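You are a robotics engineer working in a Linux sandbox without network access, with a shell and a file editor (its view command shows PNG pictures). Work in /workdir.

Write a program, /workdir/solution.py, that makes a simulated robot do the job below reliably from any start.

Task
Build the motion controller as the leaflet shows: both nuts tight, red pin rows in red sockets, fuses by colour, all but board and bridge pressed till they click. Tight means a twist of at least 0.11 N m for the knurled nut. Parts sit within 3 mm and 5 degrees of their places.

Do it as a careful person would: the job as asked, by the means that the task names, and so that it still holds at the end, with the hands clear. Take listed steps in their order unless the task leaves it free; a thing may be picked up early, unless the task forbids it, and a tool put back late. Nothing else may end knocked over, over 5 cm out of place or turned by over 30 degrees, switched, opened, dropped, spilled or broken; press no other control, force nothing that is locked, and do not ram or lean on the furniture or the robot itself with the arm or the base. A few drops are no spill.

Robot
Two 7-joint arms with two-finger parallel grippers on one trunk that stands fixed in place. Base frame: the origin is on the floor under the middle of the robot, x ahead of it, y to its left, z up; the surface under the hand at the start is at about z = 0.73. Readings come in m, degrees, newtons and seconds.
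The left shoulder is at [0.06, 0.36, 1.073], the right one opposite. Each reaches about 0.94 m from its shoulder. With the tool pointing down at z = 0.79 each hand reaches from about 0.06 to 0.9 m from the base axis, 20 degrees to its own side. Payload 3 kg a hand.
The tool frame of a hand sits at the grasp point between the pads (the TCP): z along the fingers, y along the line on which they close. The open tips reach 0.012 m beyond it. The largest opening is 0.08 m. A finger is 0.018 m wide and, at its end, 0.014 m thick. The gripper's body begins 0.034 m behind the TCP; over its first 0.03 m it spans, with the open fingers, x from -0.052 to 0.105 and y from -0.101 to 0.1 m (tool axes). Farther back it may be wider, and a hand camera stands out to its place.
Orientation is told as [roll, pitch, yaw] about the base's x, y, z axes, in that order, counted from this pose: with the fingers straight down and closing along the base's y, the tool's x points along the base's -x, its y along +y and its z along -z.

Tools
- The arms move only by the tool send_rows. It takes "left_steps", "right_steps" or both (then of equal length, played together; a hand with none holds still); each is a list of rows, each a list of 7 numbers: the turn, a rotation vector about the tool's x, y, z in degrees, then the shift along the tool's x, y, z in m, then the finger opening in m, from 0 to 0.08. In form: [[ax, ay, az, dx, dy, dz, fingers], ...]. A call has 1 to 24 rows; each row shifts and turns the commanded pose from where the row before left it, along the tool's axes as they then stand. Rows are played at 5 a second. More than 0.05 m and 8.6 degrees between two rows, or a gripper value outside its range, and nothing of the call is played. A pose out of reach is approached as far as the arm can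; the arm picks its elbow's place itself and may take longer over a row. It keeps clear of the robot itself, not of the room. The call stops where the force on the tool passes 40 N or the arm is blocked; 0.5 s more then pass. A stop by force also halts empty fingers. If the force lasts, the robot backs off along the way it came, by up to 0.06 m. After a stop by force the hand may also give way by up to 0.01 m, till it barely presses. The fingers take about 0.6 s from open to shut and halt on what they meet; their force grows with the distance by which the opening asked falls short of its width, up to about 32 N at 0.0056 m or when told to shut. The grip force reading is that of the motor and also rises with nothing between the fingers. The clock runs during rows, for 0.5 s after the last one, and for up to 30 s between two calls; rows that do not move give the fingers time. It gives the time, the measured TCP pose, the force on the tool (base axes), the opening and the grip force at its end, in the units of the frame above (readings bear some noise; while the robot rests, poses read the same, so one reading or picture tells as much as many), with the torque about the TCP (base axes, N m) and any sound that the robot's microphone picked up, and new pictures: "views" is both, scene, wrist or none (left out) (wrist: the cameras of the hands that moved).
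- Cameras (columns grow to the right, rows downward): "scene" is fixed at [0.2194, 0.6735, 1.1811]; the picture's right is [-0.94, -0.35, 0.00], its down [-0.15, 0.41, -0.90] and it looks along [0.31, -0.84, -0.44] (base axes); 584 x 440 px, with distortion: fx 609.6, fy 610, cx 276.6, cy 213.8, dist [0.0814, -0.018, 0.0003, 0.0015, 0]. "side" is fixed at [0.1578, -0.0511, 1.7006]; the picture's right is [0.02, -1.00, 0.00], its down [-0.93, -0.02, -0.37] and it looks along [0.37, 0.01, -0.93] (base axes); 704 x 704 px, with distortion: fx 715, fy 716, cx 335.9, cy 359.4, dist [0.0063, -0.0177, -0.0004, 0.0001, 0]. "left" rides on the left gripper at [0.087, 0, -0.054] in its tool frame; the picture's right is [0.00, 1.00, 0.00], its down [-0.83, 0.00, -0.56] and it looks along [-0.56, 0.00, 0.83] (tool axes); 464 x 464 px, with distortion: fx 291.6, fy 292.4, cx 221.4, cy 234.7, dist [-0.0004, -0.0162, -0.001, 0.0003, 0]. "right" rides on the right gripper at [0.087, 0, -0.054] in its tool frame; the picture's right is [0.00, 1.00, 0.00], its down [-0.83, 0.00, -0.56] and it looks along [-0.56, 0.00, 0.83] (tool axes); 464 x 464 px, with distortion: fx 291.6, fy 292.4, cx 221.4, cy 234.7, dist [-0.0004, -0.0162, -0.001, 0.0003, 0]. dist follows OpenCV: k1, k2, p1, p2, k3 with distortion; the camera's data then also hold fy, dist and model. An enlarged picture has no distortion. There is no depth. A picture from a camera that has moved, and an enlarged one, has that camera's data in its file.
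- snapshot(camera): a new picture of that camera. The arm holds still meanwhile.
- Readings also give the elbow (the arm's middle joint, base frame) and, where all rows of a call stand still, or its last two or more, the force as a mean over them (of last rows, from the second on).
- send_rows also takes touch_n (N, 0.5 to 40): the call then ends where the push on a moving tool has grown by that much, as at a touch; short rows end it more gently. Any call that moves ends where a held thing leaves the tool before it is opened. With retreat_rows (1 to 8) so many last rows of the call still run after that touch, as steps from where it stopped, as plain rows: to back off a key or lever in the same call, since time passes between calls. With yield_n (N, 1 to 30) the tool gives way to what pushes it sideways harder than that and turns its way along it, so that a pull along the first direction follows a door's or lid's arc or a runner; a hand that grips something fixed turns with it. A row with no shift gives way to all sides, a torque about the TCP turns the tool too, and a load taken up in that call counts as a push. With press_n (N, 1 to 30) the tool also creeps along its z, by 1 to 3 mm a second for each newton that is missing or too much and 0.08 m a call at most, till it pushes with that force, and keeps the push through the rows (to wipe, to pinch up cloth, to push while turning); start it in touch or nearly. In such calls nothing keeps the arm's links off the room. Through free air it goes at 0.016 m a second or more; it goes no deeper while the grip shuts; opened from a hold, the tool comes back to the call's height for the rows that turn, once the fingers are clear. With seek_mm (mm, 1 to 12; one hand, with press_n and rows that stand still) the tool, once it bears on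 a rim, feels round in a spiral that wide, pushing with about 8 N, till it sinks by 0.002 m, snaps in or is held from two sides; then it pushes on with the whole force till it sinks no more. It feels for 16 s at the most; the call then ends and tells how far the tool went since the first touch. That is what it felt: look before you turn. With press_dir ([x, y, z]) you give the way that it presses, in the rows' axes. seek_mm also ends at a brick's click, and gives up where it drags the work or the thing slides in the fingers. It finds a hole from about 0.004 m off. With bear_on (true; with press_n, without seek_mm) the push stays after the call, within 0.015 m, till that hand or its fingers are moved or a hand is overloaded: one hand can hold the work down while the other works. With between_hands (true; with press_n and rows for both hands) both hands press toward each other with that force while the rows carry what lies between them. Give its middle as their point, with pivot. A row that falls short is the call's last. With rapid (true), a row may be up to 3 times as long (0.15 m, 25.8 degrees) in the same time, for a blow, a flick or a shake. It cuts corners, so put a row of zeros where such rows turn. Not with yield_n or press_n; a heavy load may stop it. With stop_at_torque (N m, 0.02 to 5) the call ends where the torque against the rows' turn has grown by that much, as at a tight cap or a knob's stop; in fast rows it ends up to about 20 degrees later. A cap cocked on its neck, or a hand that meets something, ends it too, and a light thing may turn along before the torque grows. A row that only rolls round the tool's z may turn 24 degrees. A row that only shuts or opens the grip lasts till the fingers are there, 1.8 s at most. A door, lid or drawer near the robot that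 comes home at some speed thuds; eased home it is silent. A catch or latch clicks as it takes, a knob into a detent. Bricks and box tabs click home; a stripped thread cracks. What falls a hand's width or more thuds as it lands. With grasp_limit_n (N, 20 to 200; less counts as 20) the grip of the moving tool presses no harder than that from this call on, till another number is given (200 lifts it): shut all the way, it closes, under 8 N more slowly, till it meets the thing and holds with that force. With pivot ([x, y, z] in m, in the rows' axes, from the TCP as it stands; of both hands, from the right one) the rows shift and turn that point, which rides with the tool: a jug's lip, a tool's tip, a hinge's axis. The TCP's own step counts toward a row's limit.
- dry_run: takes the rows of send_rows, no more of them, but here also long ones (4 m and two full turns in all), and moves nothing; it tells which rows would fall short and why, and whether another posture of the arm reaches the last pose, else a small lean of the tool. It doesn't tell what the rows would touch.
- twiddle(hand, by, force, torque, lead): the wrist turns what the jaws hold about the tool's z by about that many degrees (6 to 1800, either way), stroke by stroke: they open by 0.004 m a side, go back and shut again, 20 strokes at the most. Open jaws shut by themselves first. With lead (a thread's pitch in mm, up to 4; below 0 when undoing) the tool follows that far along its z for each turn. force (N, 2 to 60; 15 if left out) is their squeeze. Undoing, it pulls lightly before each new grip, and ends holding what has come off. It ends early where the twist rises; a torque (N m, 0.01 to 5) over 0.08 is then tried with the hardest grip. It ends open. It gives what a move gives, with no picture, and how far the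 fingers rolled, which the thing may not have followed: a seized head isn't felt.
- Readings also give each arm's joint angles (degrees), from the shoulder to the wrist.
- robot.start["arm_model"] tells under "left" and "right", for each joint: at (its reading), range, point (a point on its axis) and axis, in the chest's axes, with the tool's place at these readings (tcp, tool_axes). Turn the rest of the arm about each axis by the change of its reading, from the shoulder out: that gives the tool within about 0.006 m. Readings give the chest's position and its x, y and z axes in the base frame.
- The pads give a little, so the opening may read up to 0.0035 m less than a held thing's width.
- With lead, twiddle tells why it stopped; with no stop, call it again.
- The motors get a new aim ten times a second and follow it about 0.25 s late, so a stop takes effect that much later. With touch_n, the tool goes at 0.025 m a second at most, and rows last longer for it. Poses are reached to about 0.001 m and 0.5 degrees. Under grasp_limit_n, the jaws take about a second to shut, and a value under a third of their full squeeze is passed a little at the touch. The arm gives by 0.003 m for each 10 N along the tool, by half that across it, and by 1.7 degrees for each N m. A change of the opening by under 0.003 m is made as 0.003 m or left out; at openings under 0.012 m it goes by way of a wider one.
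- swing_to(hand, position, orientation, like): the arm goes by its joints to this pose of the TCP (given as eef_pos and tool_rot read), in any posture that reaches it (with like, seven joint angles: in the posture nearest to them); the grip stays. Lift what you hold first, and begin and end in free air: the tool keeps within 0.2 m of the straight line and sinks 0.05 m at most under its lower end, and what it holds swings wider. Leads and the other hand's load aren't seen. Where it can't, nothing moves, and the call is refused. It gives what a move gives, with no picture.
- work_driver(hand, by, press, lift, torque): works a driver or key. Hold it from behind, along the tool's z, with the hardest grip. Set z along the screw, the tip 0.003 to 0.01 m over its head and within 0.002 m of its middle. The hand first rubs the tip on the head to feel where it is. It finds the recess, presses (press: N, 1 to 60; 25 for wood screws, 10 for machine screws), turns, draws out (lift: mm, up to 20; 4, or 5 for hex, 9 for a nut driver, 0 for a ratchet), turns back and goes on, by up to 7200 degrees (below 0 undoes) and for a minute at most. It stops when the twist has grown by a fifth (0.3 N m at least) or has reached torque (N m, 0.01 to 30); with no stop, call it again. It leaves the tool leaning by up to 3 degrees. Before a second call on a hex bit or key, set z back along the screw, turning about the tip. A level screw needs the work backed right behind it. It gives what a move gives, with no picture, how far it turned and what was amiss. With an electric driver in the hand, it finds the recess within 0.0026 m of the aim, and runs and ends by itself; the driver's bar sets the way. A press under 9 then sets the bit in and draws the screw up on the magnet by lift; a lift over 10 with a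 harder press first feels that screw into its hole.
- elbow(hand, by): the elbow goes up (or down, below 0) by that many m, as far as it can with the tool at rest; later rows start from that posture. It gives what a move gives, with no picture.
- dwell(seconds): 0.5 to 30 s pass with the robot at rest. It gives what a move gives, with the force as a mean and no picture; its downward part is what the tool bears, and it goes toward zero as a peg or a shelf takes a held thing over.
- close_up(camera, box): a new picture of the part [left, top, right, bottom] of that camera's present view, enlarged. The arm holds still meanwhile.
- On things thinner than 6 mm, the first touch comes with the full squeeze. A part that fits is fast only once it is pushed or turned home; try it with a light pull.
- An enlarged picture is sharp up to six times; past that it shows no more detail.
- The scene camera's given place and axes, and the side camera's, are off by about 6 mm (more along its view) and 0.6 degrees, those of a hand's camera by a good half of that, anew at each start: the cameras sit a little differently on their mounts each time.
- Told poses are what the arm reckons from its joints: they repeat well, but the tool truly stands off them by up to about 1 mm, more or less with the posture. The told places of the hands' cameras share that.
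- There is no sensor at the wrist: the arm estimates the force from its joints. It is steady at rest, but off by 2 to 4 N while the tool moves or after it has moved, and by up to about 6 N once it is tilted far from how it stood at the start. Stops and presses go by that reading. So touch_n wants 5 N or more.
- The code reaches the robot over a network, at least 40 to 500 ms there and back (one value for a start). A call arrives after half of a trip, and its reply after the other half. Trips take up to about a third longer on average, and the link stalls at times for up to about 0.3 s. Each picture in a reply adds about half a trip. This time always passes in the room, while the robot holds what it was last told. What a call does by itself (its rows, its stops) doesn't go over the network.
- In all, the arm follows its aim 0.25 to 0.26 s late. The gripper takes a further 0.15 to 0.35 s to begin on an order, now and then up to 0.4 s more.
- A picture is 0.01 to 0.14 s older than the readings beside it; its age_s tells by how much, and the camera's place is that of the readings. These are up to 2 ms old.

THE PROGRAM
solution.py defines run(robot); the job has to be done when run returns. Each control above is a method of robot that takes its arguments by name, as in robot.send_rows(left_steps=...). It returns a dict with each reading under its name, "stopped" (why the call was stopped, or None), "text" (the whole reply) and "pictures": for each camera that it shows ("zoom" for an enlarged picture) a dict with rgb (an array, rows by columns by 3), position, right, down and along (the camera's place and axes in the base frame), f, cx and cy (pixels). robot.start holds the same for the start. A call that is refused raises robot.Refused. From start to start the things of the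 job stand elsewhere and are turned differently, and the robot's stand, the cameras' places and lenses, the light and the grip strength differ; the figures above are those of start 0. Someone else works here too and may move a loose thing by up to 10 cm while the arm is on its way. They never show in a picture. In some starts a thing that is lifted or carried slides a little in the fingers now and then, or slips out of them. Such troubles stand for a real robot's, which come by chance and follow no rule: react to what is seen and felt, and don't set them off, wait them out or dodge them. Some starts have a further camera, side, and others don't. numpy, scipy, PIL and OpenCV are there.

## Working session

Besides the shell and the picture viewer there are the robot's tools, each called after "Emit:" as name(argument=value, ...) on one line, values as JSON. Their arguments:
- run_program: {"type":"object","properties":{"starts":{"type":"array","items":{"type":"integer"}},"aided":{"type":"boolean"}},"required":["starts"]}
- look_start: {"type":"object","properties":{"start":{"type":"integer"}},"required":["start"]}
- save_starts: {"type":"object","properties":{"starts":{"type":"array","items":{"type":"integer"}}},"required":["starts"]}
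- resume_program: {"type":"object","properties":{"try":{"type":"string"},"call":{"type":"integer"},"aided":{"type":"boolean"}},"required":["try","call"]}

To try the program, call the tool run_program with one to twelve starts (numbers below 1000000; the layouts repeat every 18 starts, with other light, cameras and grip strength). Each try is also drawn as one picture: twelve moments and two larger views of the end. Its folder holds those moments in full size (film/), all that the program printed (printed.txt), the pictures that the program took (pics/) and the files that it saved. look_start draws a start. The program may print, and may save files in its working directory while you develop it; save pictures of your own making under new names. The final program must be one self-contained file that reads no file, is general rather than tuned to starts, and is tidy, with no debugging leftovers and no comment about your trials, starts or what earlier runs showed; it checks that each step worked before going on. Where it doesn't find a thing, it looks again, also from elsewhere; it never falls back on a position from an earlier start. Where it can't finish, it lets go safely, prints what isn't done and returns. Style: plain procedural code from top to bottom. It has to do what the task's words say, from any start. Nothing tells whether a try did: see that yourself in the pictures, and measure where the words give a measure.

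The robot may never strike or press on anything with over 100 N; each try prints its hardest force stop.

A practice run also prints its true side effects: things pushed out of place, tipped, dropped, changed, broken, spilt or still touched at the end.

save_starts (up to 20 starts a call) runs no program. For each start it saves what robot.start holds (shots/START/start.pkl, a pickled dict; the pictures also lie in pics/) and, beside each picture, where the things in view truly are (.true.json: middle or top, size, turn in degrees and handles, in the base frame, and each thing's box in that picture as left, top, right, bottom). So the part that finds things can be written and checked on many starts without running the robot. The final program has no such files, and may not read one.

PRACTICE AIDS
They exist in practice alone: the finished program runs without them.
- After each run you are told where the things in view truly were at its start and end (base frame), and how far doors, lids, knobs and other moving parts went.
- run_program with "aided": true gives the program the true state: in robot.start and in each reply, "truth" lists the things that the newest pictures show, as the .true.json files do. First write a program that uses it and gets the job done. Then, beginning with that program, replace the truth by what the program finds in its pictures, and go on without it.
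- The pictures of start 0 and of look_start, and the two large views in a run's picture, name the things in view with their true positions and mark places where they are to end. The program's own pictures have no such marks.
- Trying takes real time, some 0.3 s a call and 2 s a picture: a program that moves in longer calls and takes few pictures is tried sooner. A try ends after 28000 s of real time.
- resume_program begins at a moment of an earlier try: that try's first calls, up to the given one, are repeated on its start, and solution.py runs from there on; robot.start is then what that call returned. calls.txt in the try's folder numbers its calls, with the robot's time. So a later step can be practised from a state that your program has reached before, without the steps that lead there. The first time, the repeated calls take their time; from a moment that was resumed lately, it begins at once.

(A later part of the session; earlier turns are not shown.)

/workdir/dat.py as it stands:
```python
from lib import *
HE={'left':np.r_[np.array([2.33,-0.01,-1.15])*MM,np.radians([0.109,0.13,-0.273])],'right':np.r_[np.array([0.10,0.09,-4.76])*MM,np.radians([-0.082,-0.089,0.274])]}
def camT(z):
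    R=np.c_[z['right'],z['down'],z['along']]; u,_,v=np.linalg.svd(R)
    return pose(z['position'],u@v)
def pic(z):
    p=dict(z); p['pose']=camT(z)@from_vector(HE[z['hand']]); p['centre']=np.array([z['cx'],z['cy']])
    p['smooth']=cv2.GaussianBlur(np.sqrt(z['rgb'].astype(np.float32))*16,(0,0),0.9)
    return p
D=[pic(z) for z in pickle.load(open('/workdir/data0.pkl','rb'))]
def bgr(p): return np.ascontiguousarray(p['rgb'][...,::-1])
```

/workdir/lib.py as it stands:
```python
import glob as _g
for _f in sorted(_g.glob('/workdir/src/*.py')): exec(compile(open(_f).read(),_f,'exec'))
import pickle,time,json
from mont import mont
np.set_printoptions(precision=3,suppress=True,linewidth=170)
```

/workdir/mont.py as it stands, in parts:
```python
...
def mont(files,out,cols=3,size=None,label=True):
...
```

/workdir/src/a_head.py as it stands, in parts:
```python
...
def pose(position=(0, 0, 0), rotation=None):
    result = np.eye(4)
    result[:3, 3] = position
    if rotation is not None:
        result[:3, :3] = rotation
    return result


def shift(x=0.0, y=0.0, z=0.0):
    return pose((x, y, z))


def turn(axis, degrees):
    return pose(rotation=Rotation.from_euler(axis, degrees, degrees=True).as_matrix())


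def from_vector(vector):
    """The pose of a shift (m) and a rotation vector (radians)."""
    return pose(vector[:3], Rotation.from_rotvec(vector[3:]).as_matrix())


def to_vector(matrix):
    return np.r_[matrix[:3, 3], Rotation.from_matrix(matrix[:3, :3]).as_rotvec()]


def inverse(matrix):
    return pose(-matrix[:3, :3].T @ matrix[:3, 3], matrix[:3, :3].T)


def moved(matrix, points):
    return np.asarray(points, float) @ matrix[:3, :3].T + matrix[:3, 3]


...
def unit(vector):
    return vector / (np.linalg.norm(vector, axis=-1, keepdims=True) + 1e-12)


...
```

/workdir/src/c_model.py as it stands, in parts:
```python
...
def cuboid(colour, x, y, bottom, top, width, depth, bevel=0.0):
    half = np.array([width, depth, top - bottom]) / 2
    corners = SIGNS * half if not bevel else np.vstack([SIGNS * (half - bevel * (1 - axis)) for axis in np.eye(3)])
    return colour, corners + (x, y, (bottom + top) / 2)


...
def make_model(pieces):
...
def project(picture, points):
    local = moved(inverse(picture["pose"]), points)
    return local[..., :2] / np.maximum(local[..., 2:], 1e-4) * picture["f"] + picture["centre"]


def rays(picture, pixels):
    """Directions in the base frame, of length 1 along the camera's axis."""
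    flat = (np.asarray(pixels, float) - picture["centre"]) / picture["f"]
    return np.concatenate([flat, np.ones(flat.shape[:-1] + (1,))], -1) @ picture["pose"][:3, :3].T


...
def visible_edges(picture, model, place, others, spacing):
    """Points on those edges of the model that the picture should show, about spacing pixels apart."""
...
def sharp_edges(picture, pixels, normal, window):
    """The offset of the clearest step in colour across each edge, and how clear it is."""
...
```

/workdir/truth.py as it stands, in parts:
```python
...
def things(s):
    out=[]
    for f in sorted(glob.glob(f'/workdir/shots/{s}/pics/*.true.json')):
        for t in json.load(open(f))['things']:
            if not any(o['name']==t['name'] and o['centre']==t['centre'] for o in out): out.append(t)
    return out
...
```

View /workdir/v/a.jpg

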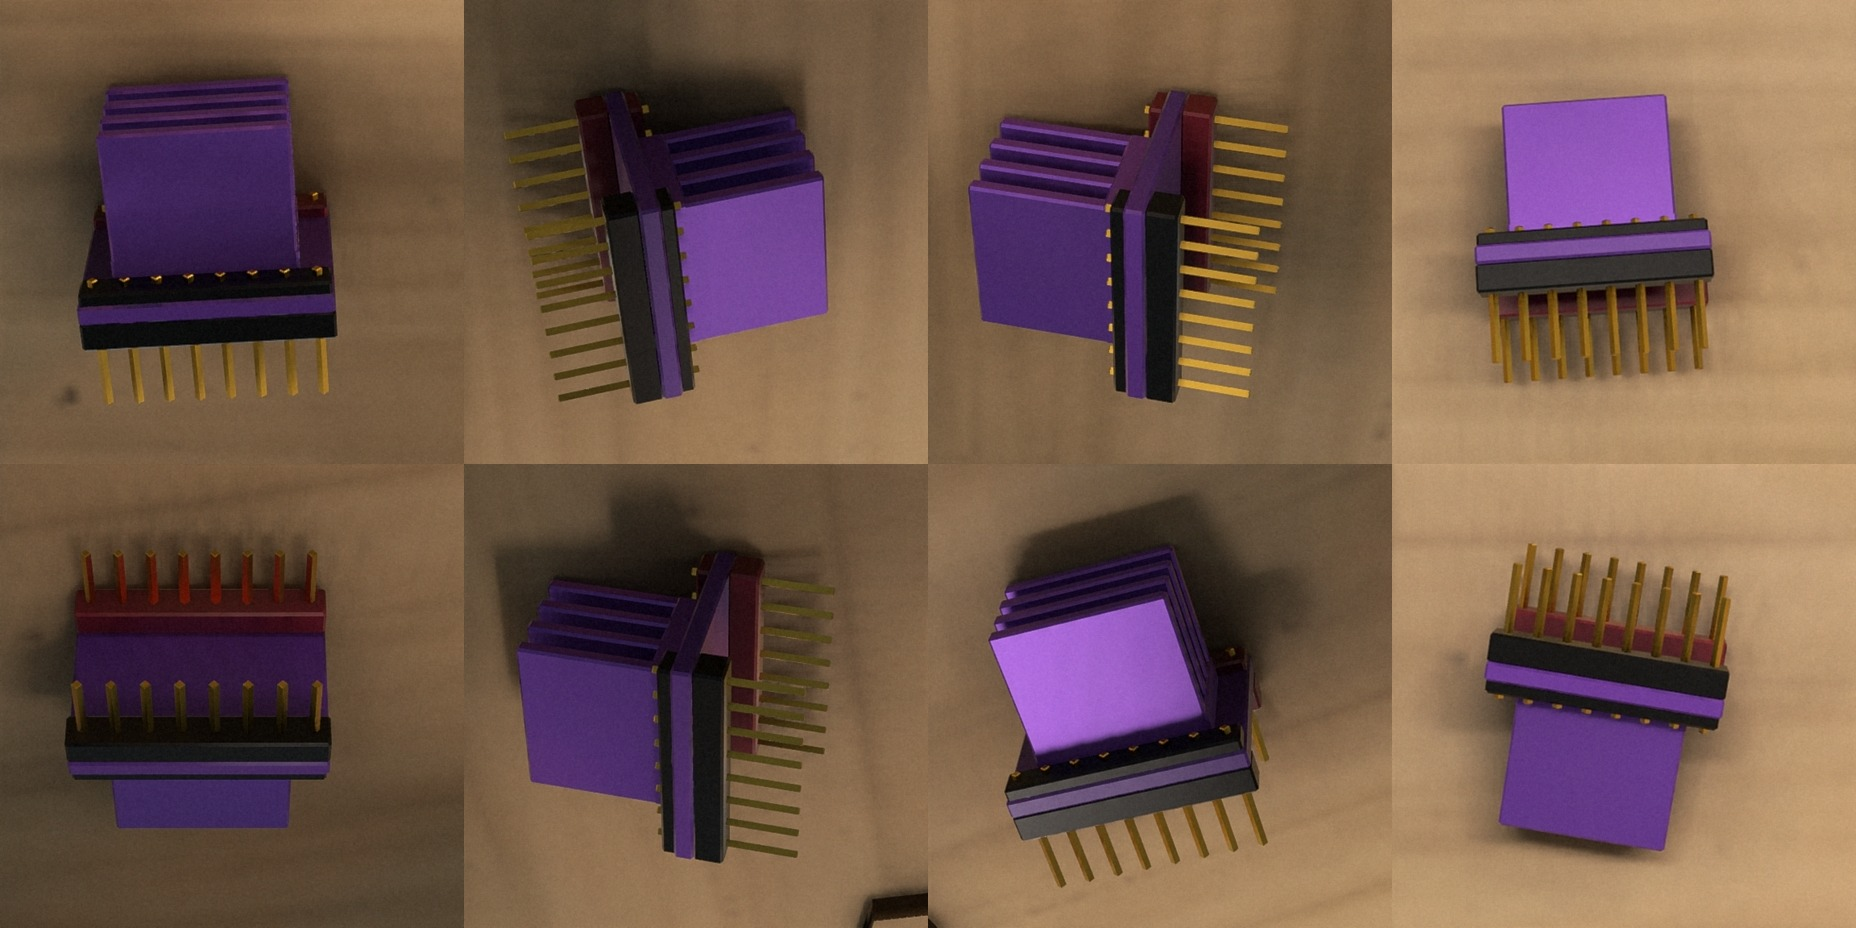

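View /workdir/v/b.jpg

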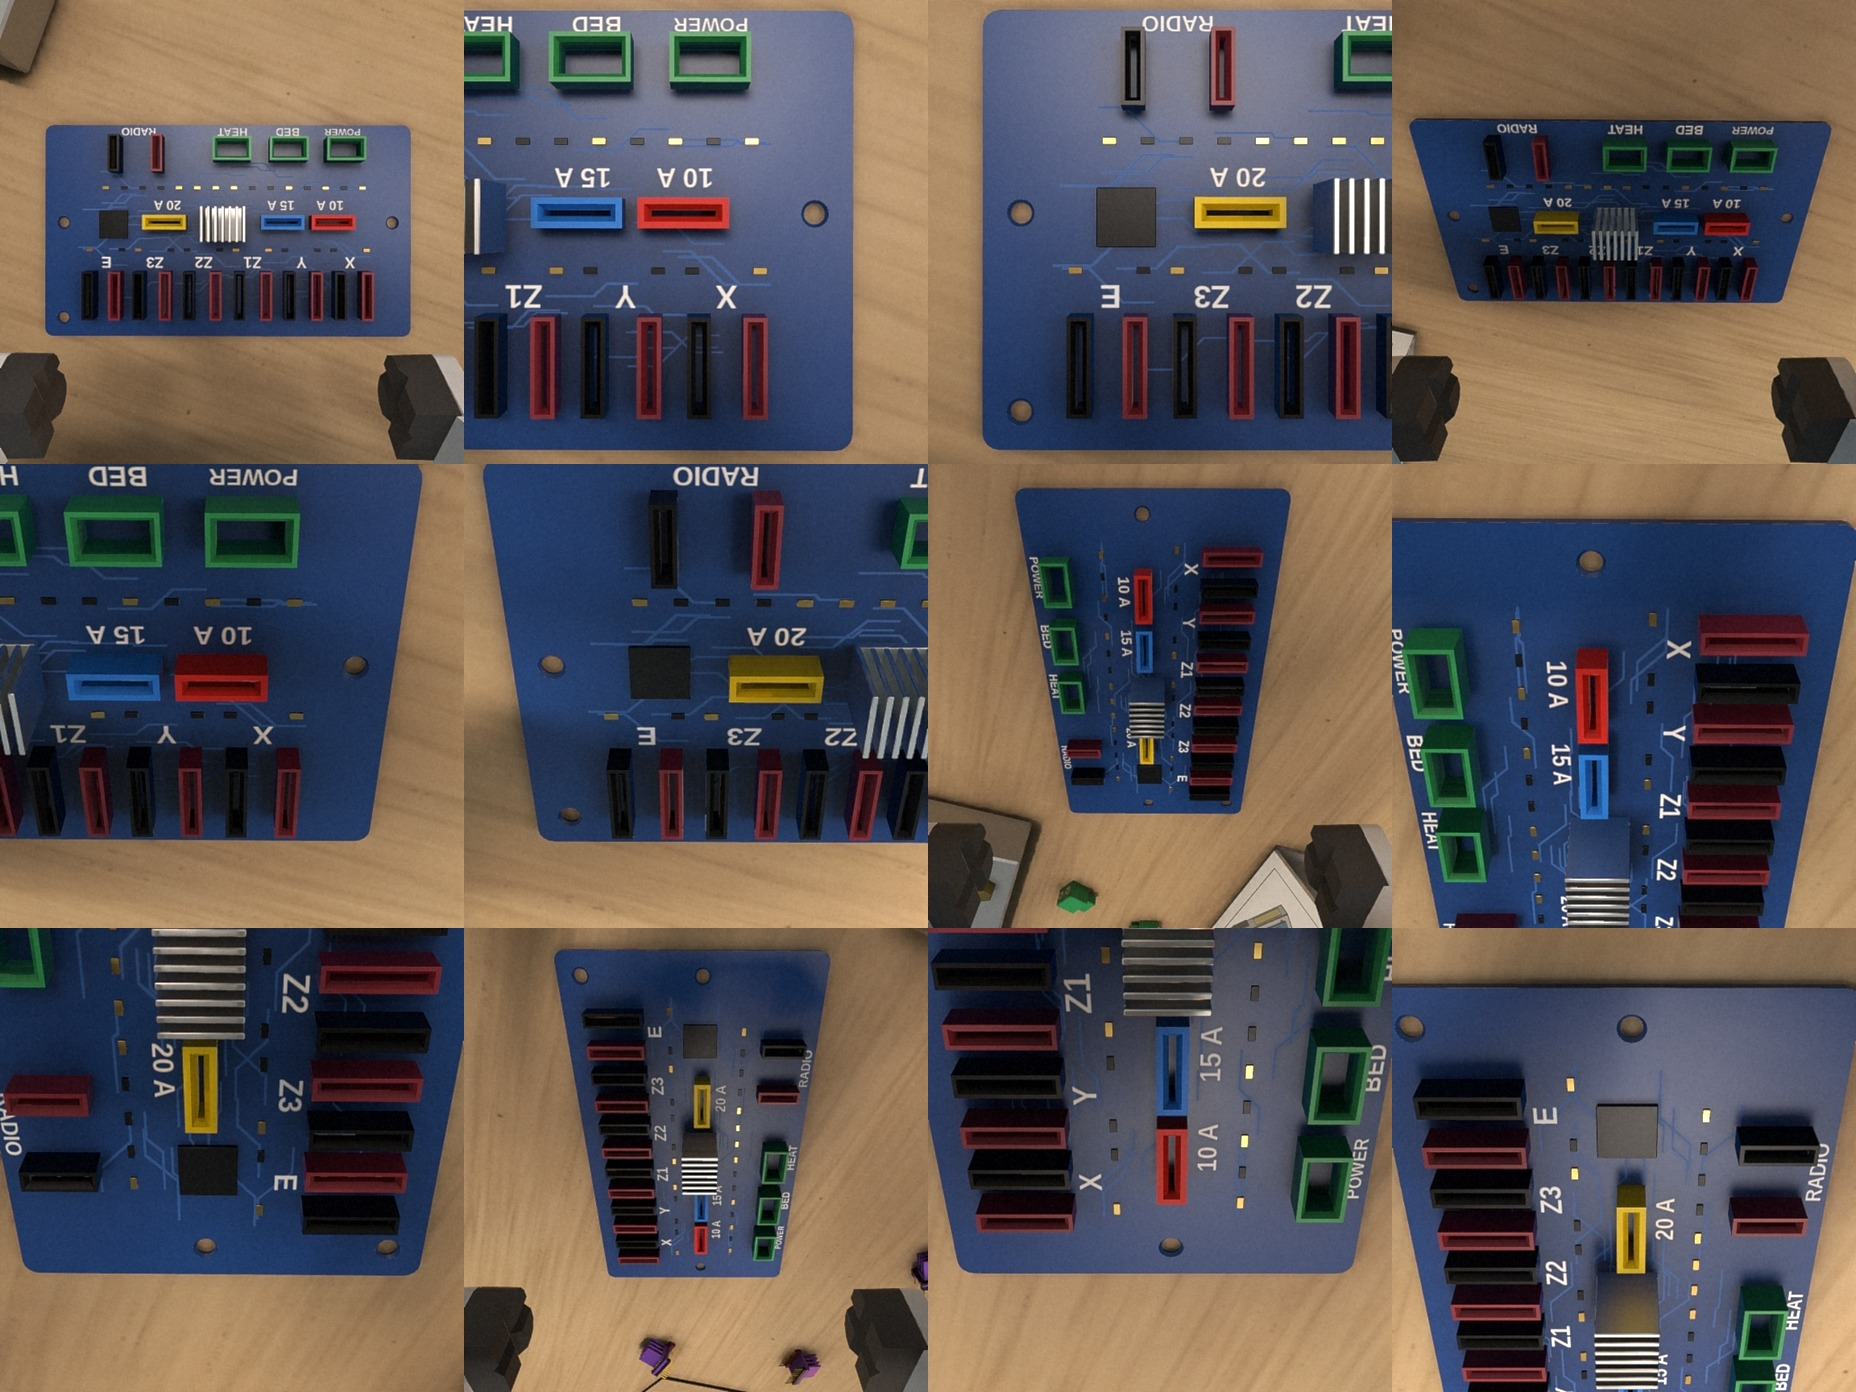

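```bash
cd /workdir && cat > shape.py <<'EOF'
from dat import *
def draw(p,model,place,others=[],scale=2,spacing=2.5,img=None,col=(0,255,0)):
    if img is None: img=cv2.resize(bgr(p),None,fx=scale,fy=scale,interpolation=cv2.INTER_CUBIC)
    e=visible_edges(p,model,place,others,spacing)
    for u,v in (project(p,moved(place,e['points']))+0.5)*scale-0.5:
        img[int(round(v)),int(round(u))]=col
    return img
def shapefit(fn,par,groups,fixed=(),windows=(6,4,3,2,1.5,1.5),camsig=0.0003,posesig=None,others=None,spacing=4,verbose=True):
    """groups: list of [pictures, place]"""
    names=[k for k in par if k not in fixed]; par0=dict(par); par=dict(par)
    pics=[(g,p) for g,(ps,_) in enumerate(groups) for p in ps]
    places=[g[1].copy() for g in groups]; cams=np.zeros((len(pics),3))
    corners=lambda q: np.vstack([c for _,c in fn(**q)])*MM
    start=[x.copy() for x in places]
    for w in windows:
        model=make_model(fn(**par)); c0=corners(par)
        dc=np.array([corners({**par,k:par[k]+0.01})-c0 for k in names]).reshape(len(names),len(c0),3)/0.01
        n=len(names)+6*len(groups)+3*len(pics); A=[];B=[];W=[]
        for i,(g,p) in enumerate(pics):
            q=dict(p,pose=shift(*cams[i])@p['pose'])
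            e=visible_edges(q,model,places[g],others or [],spacing)
            if len(e['points'])<5: continue
            P=moved(places[g],e['points']); px=project(q,P)
            off,wt=sharp_edges(q,px,e['normal'],w)
            G=np.stack([((project(q,P+1e-5*a)-px)*e['normal']).sum(1)/1e-5 for a in np.eye(3)],1)
            Gl=G@places[g][:3,:3]; J=np.zeros((len(px),n)); ed=model['edges'][e['edge']]; s=e['share'][:,None]
            for k in range(len(names)): J[:,k]=((dc[k][ed[:,0]]*(1-s)+dc[k][ed[:,1]]*s)*Gl).sum(1)
            o=len(names)+6*g; J[:,o:o+3]=Gl; J[:,o+3:o+6]=np.cross(e['points'],Gl)
            o=len(names)+6*len(groups)+3*i; J[:,o:o+3]=-G
            A.append(J);B.append(off);W.append(wt)
        A=np.vstack(A);B=np.concatenate(B);W=np.concatenate(W)
        sig=np.r_[np.full(len(names),0.5),np.tile(posesig if posesig is not None else [0.01]*3+[0.1]*3,len(groups)),np.full(3*len(pics),camsig)]
        cur=np.r_[[par[k]-par0[k] for k in names],np.concatenate([to_vector(inverse(a)@b) for a,b in zip(start,places)]),cams.ravel()]
        x=np.zeros(n)
        for it in range(8):
            r=B-A@x; ww=W/(1+(r/(w*(0.6 if it<3 else 0.25)))**2)/2
            H=A.T@(A*ww[:,None])+np.diag(1/sig**2)
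            x=np.linalg.solve(H,A.T@(ww*B)-cur/sig**2)
        for k,d in zip(names,x): par[k]+=d
        for g in range(len(groups)): places[g]=places[g]@from_vector(x[len(names)+6*g:][:6])
        cams+=x[len(names)+6*len(groups):].reshape(-1,3)
    sd=np.sqrt(np.diag(np.linalg.inv(H)))
    if verbose:
        print('median resid',np.median(np.abs(r[W>0.5])).round(2),'inl',((np.abs(r)<1)*W).sum()/len(W))
        print(', '.join(f'{k}={par[k]:.2f}({s:.2f})' for k,s in zip(names,sd)))
        for pl in places: print(pl[:3,3]*1000,Rotation.from_matrix(pl[:3,:3]).as_euler('xyz',degrees=True))
        print('cams',np.round(cams*1000,1).tolist())
    out=[(dict(p,pose=shift(*cams[i])@p['pose']),places[g]) for i,(g,p) in enumerate(pics)]
    return par,places,out
def tri(obs):
    """obs: list of (index,u,v) -> point"""
    A=np.zeros((3,3));b=np.zeros(3)
    for i,u,v in obs:
        d=unit(rays(D[i],[u,v]));M=np.eye(3)-np.outer(d,d);A+=M;b+=M@D[i]['pose'][:3,3]
    return np.linalg.solve(A,b)
def kabsch(A,B):
    A=np.array(A,float);B=np.array(B,float)
    R=Rotation.align_vectors(B-B.mean(0),A-A.mean(0))[0].as_matrix()
    return pose(B.mean(0)-R@A.mean(0),R)
def show(out,model,name,idx=None,cols=3,scale=1.3,others=[]):
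    mont([draw(p,model,pl,others,scale=scale) for k,(p,pl) in enumerate(out) if idx is None or k in idx],name,cols)
EOF
cat > s_drv.py <<'EOF'
from shape import *
def driver(L=20.3,W=15.2,hw=2.5,row=6.35,h=2.5,pcb=1.6,top=1.0,sl=15,sw=9,st=17,base=2,fin=1.0,pin=6,pw=0.64):
    p=[cuboid('red',-row,0,0,h,hw,L),cuboid('black',row,0,0,h,hw,L),cuboid('purple',0,0,h,h+pcb,W,L),
       cuboid('red',-row,0,h+pcb,h+pcb+top,hw,L),cuboid('black',row,0,h+pcb,h+pcb+top,hw,L),cuboid('purple',0,0,h+pcb,h+pcb+base,sw,sl)]
    p+=[cuboid('purple',k*(sw-fin)/3,0,h+pcb+base,st,fin,sl) for k in (-1.5,-.5,.5,1.5)]
    p+=[cuboid('brass',x,2.54*(k-3.5),-pin,0,pw,pw) for x in (-row,row) for k in range(8)]
    return p
import inspect
def defaults(f): return {k:v.default for k,v in inspect.signature(f).parameters.items()}
if __name__=='__main__':
    # corners of the top fin and black header
    a=tri([(45,98,133),(46,822-464,176),(48,1503-1392,106)]); b=tri([(45,291,122),(47,970-928,183),(48,1666-1392,96)])
    c=tri([(45,82,349),(46,636-464,403),(48,1477-1392,293)]); d=tri([(45,336,336),(47,1175-928,402),(48,1713-1392,277)])
    print(a,b,c,d,np.linalg.norm(a-b),np.linalg.norm(c-d))
    from truth import things
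    for t in things(0):
        if 'driver' in t['name']: print(t)
EOF
python3 s_drv.py
```

```text
[0.457 0.229 0.739] [0.456 0.244 0.739] [0.47  0.23  0.756] [0.47  0.245 0.756] 0.014684597587597577 0.015607681268566778
{'name': 'stepper driver', 'centre': [0.442, 0.121, 0.737], 'size': [0.016, 0.02, 0.024], 'yaw': -56.0, 'tilt': 103, 'foot_top_z': [0.727, 0.748], 'box': [286, 74, 314, 104]}
{'name': 'stepper driver', 'centre': [0.569, 0.26, 0.737], 'size': [0.016, 0.02, 0.024], 'yaw': -10.0, 'tilt': 103, 'foot_top_z': [0.727, 0.748], 'box': [381, 187, 406, 209]}
{'name': 'stepper driver', 'centre': [0.469, 0.238, 0.737], 'size': [0.016, 0.02, 0.024], 'yaw': -176.0, 'tilt': 103, 'foot_top_z': [0.727, 0.748], 'box': [388, 105, 415, 130]}
{'name': 'stepper driver', 'centre': [0.38, 0.204, 0.737], 'size': [0.016, 0.02, 0.024], 'yaw': -178.0, 'tilt': 103, 'foot_top_z': [0.727, 0.748], 'box': [382, 1, 414, 35]}
{'name': 'stepper driver', 'centre': [0.423, 0.058, 0.737], 'size': [0.016, 0.02, 0.024], 'yaw': 23.0, 'tilt': 103, 'foot_top_z': [0.727, 0.748], 'box': [228, 51, 252, 85]}
{'name': 'stepper driver', 'centre': [0.385, 0.156, 0.737], 'size': [0.016, 0.02, 0.024], 'yaw': 66.0, 'tilt': 103, 'foot_top_z': [0.727, 0.748], 'box': [327, 7, 362, 40]}
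```

```bash
cd /workdir && python3 - <<'EOF'
import re
s=open('s_drv.py').read()
s=s[:s.index("if __name__")]+'''if __name__=='__main__':
    G=[[D[45:49],pose((0.469,0.238,0.737))@turn('z',-176)@turn('y',103)@turn('z',180)@shift(z=-0.006)],
       [D[49:53],pose((0.569,0.26,0.737))@turn('z',-10)@turn('y',103)@turn('z',180)@shift(z=-0.006)]]
    par=defaults(driver); par['st']=18
    par,pl,out=shapefit(driver,par,G,fixed=list(par),windows=(16,12,8,6,4),camsig=0.0005)
    G=[[g[0],p] for g,p in zip(G,pl)]
    par,pl,out=shapefit(driver,par,G,windows=(8,6,6,4,4,3,2,2,1.5,1.5))
    show(out,make_model(driver(**par)),'v/a.jpg',cols=4,scale=1)
'''
open('s_drv.py','w').write(s)
EOF
time python3 s_drv.py
```

```text
median resid 0.93 inl 0.4844865

[474.418 236.89  736.591] [-179.09   -76.882 -176.477]
[562.    261.007 737.129] [-179.902  -76.759   -9.489]
cams [[-0.5, -0.7, -1.5], [0.2, -1.6, -1.1], [0.2, 2.9, 2.9], [0.2, -0.6, -0.2], [-0.9, 0.9, -1.1], [-0.7, 0.0, -1.1], [2.5, -1.4, 1.9], [-0.9, 0.6, 0.3]]
median resid 0.33 inl 0.5339193
L=20.09(0.03), W=14.76(0.04), hw=2.42(0.03), row=6.17(0.01), h=2.49(0.01), pcb=1.65(0.01), top=1.09(0.01), sl=14.83(0.02), sw=7.41(0.04), st=17.86(0.02), base=1.97(0.47), fin=1.12(0.04), pin=6.01(0.01), pw=0.39(0.01)
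[474.043 237.124 737.509] [ 179.649  -77.022 -175.211]
[562.317 260.612 738.153] [179.598 -76.58   -9.115]
cams [[0.4, -0.1, -0.1], [-0.4, 0.8, 0.2], [0.1, -0.6, 0.2], [-0.2, -0.2, -0.4], [1.0, 0.0, -0.0], [-0.3, 0.0, 0.0], [-0.1, -0.0, -0.4], [-0.6, -0.0, 0.4]]
real	0m3.114s
user	0m4.505s
sys	0m0.457s
```

View /workdir/v/a.jpg

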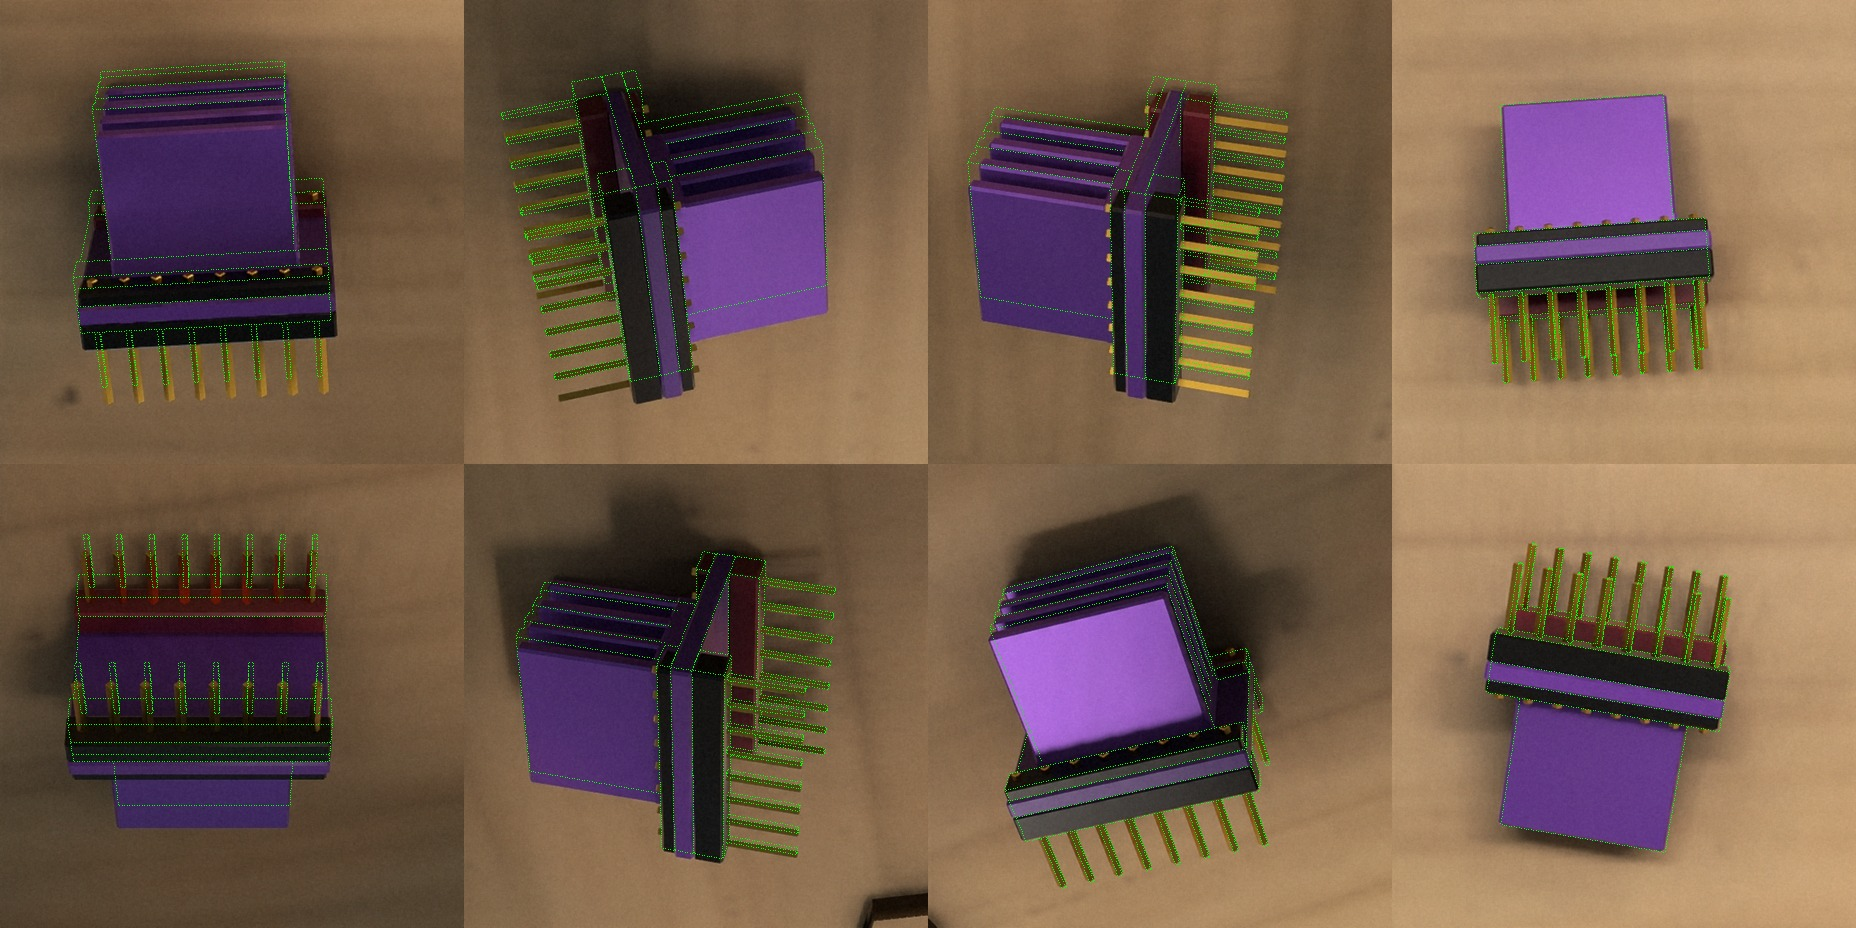

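```bash
cd /workdir && python3 - <<'EOF'
s=open('s_drv.py').read()
s=s[:s.index("if __name__")]+'''if __name__=='__main__':
    G=[[D[45:49],pose((0.4742,0.237,0.740))@turn('z',-175.5)@turn('y',103)@turn('z',180)],
       [D[49:53],pose((0.5623,0.2606,0.740))@turn('z',-9.3)@turn('y',103)@turn('z',180)]]
    par=defaults(driver); par['st']=18
    par,pl,out=shapefit(lambda **k: driver(**k)[:10],par,G,fixed=list(par),windows=(8,6,4,4),camsig=0.0005)
    G=[[g[0],p] for g,p in zip(G,pl)]
    par,pl,out=shapefit(driver,par,G,windows=(6,6,4,4,3,2,2,1.5,1.5))
    show(out,make_model(driver(**par)),'v/a.jpg',cols=4,scale=1)
'''
open('s_drv.py','w').write(s)
EOF
time python3 s_drv.py; python3 -c "
from dat import *
mont([bgr(D[i]) for i in range(53,83)],'v/b.jpg',6,330)
for i in list(range(53,83)): print(i,D[i]['tag'],D[i]['P'],D[i]['f'],end='; ')
"
```

```text
median resid 0.89 inl 0.44294643

[474.373 236.784 737.261] [-176.857  -77.014 -178.66 ]
[563.478 261.04  738.436] [179.28  -76.713  -8.676]
cams [[-0.5, -0.8, -2.0], [0.1, -1.8, -0.2], [0.2, 3.3, 1.6], [0.1, -0.6, 0.7], [0.6, 0.9, 0.1], [0.2, -2.8, 3.3], [-1.4, 1.4, -4.4], [0.6, 0.6, 1.0]]
median resid 0.35 inl 0.57832533
L=19.96(0.03), W=15.25(0.03), hw=2.47(0.02), row=6.38(0.01), h=2.51(0.01), pcb=1.66(0.01), top=1.05(0.01), sl=15.08(0.02), sw=9.09(0.03), st=17.50(0.01), base=2.22(0.08), fin=0.78(0.02), pin=5.97(0.01), pw=0.39(0.00)
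[473.985 237.066 737.969] [-179.793  -76.942 -175.91 ]
[562.668 260.884 737.717] [179.675 -77.203  -9.057]
cams [[0.7, -0.1, 0.2], [-0.4, 0.5, 0.3], [-0.0, -0.1, -0.3], [-0.3, -0.2, -0.2], [-0.1, 0.5, -0.8], [-0.0, -0.0, -0.3], [0.4, -0.7, 1.3], [-0.2, 0.2, -0.2]]
53 bridge [0.383, -0.11, 0.736] 394.2; 54 bridge [0.383, -0.11, 0.736] 394.3; 55 bridge [0.383, -0.11, 0.736] 394.3; 56 bridge [0.383, -0.11, 0.736] 1127.3; 57 bridge [0.383, -0.11, 0.736] 1127.3; 58 bridge [0.383, -0.11, 0.736] 1127.3; 59 block [0.61, -0.091, 0.736] 1690.9; 60 block [0.61, -0.091, 0.736] 1690.9; 61 block [0.61, -0.091, 0.736] 1690.9; 62 block [0.488, -0.268, 0.736] 1690.9; 63 block [0.488, -0.268, 0.736] 1690.9; 64 block [0.488, -0.268, 0.736] 1690.9; 65 nut [0.49, -0.305, 0.736] 1690.9; 66 nut [0.49, -0.305, 0.736] 1690.9; 67 nut [0.49, -0.305, 0.736] 1690.9; 68 post [0.42, -0.255, 0.76] 1127.3; 69 post [0.42, -0.255, 0.76] 1127.3; 70 post [0.42, -0.255, 0.76] 1127.3; 71 radio [0.392, -0.346, 0.738] 1690.9; 72 radio [0.392, -0.346, 0.738] 1690.9; 73 radio [0.392, -0.346, 0.738] 1690.9; 74 fan [0.52, -0.435, 0.738] 1127.3; 75 fan [0.52, -0.435, 0.738] 1127.3; 76 fan [0.52, -0.435, 0.738] 1127.3; 77 fuse [0.579, -0.39, 0.733] 1690.9; 78 fuse [0.579, -0.39, 0.733] 1690.9; 79 fuse [0.579, -0.39, 0.733] 1690.9; 80 rack [0.665, -0.327, 0.74] 613.7; 81 rack [0.665, -0.327, 0.74] 613.7; 82 rack [0.665, -0.327, 0.74] 613.7; 
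real	0m2.426s
user	0m3.106s
sys	0m0.368s
```

View /workdir/v/b.jpg

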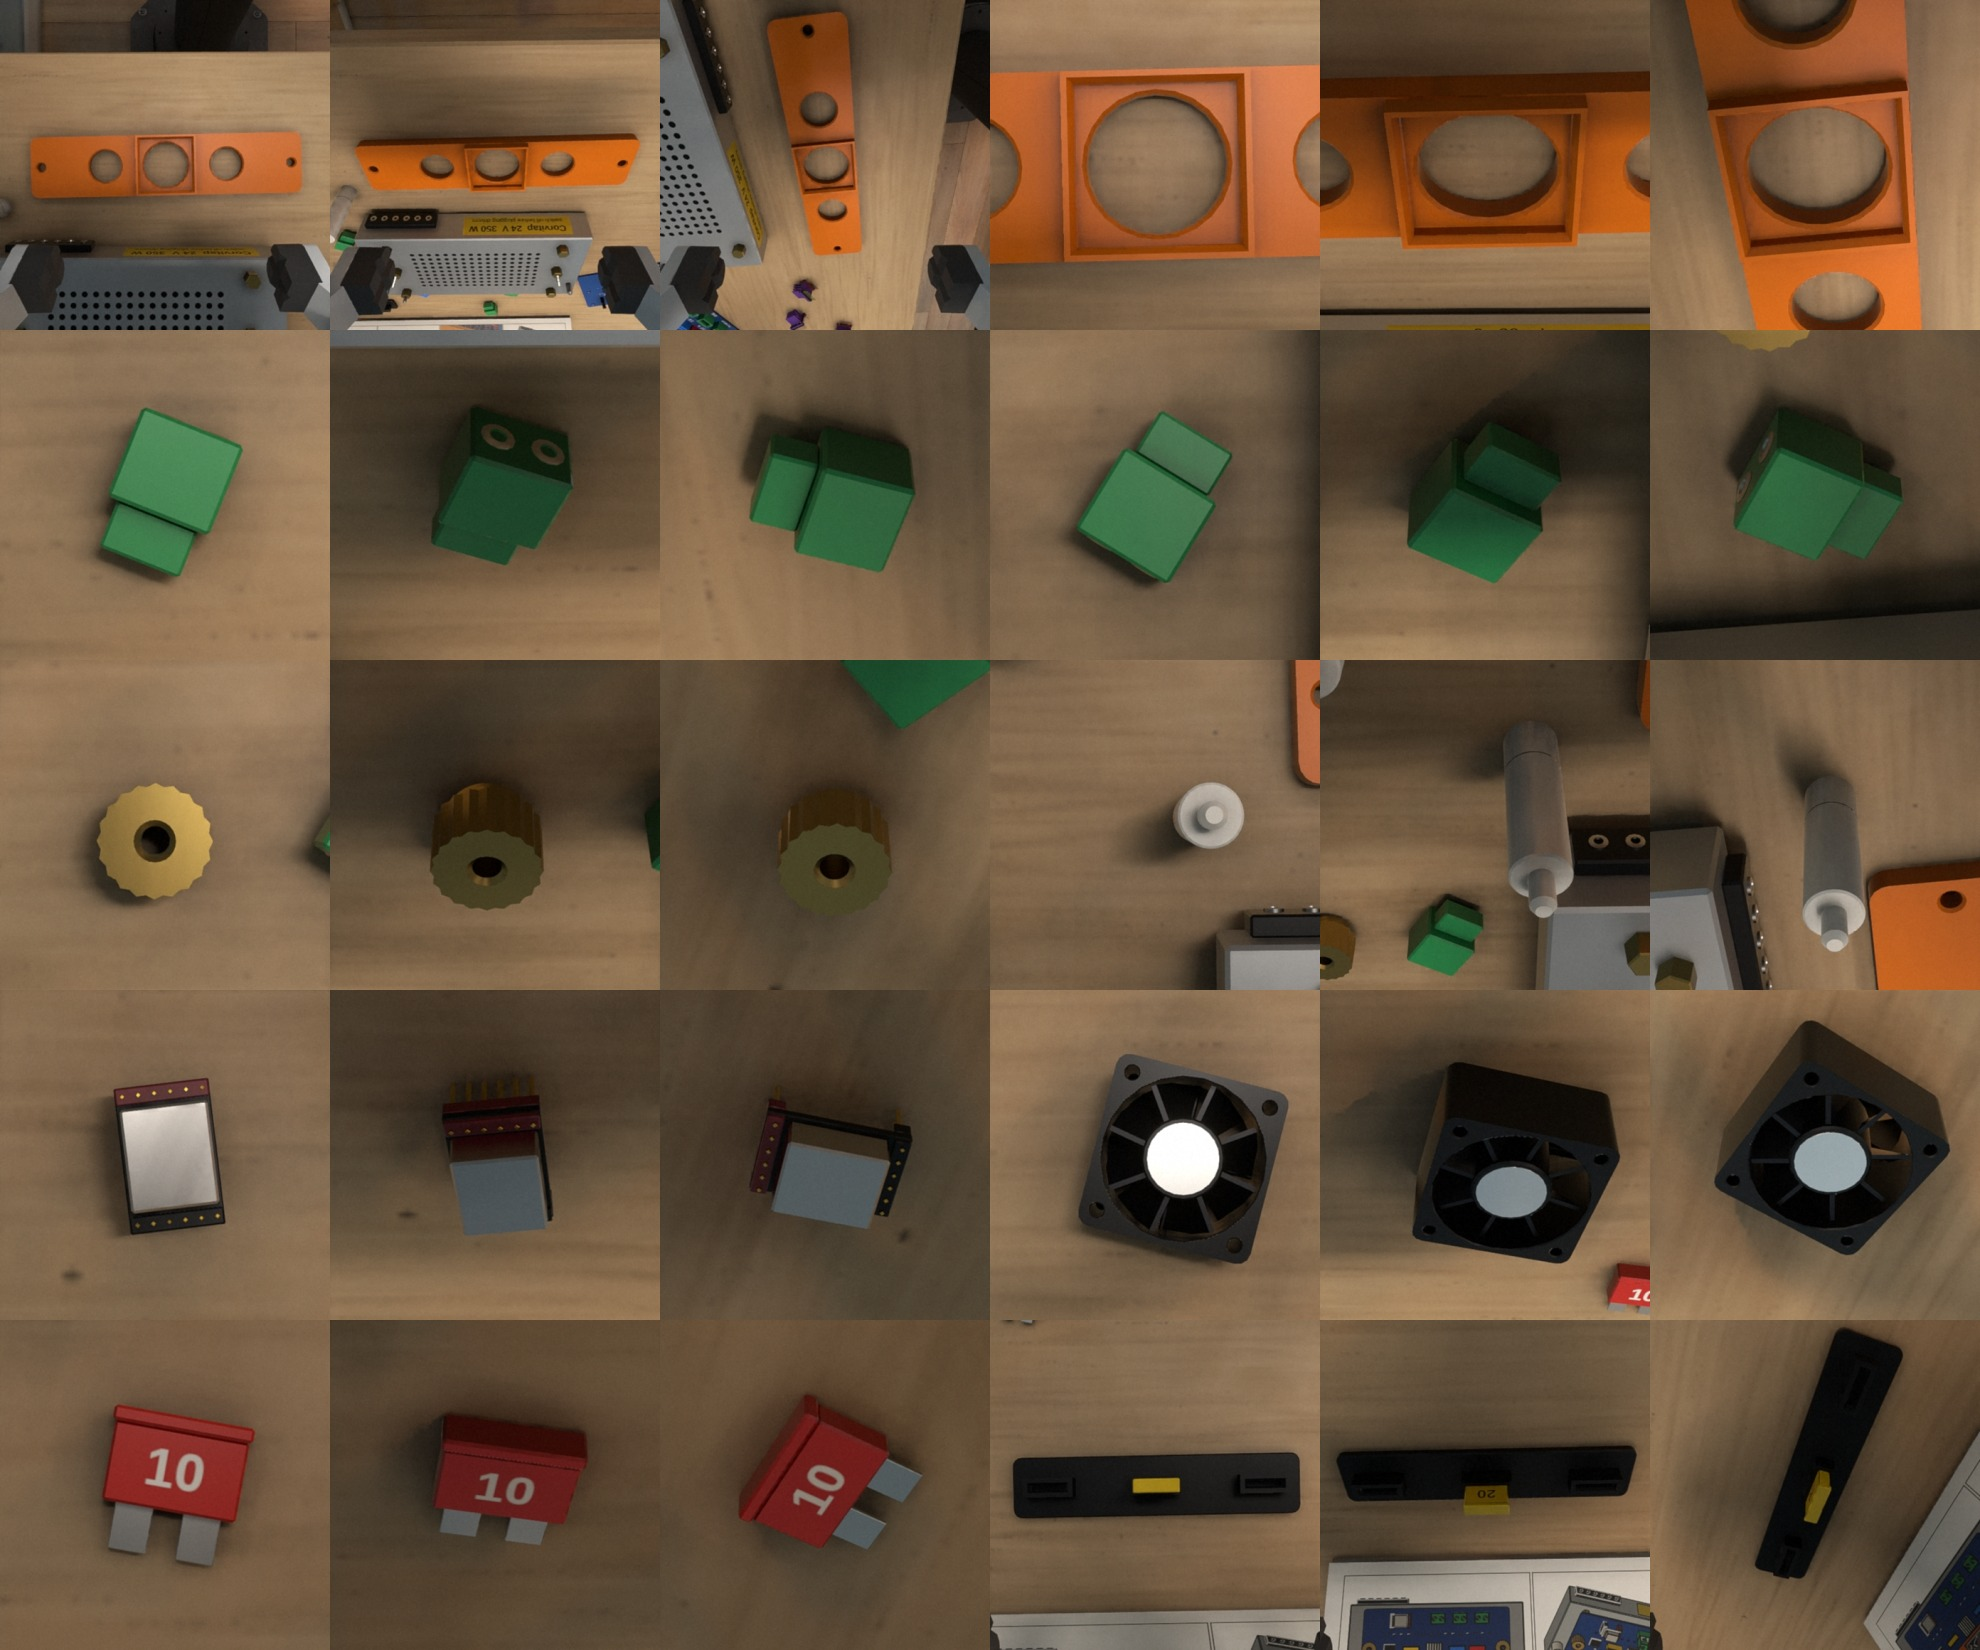

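```bash
cd /workdir && python3 -c "
from dat import *
ims=[]
for s in range(18):
    S=pickle.load(open(f'shots/{s}/start.pkl','rb'))
    for h in ('left','right'):
        im=S['pictures'][h]['rgb']; ims.append(np.ascontiguousarray(im[...,::-1]))
mont(ims,'v/b.jpg',9,220)
"
```

```text
(no output)
```

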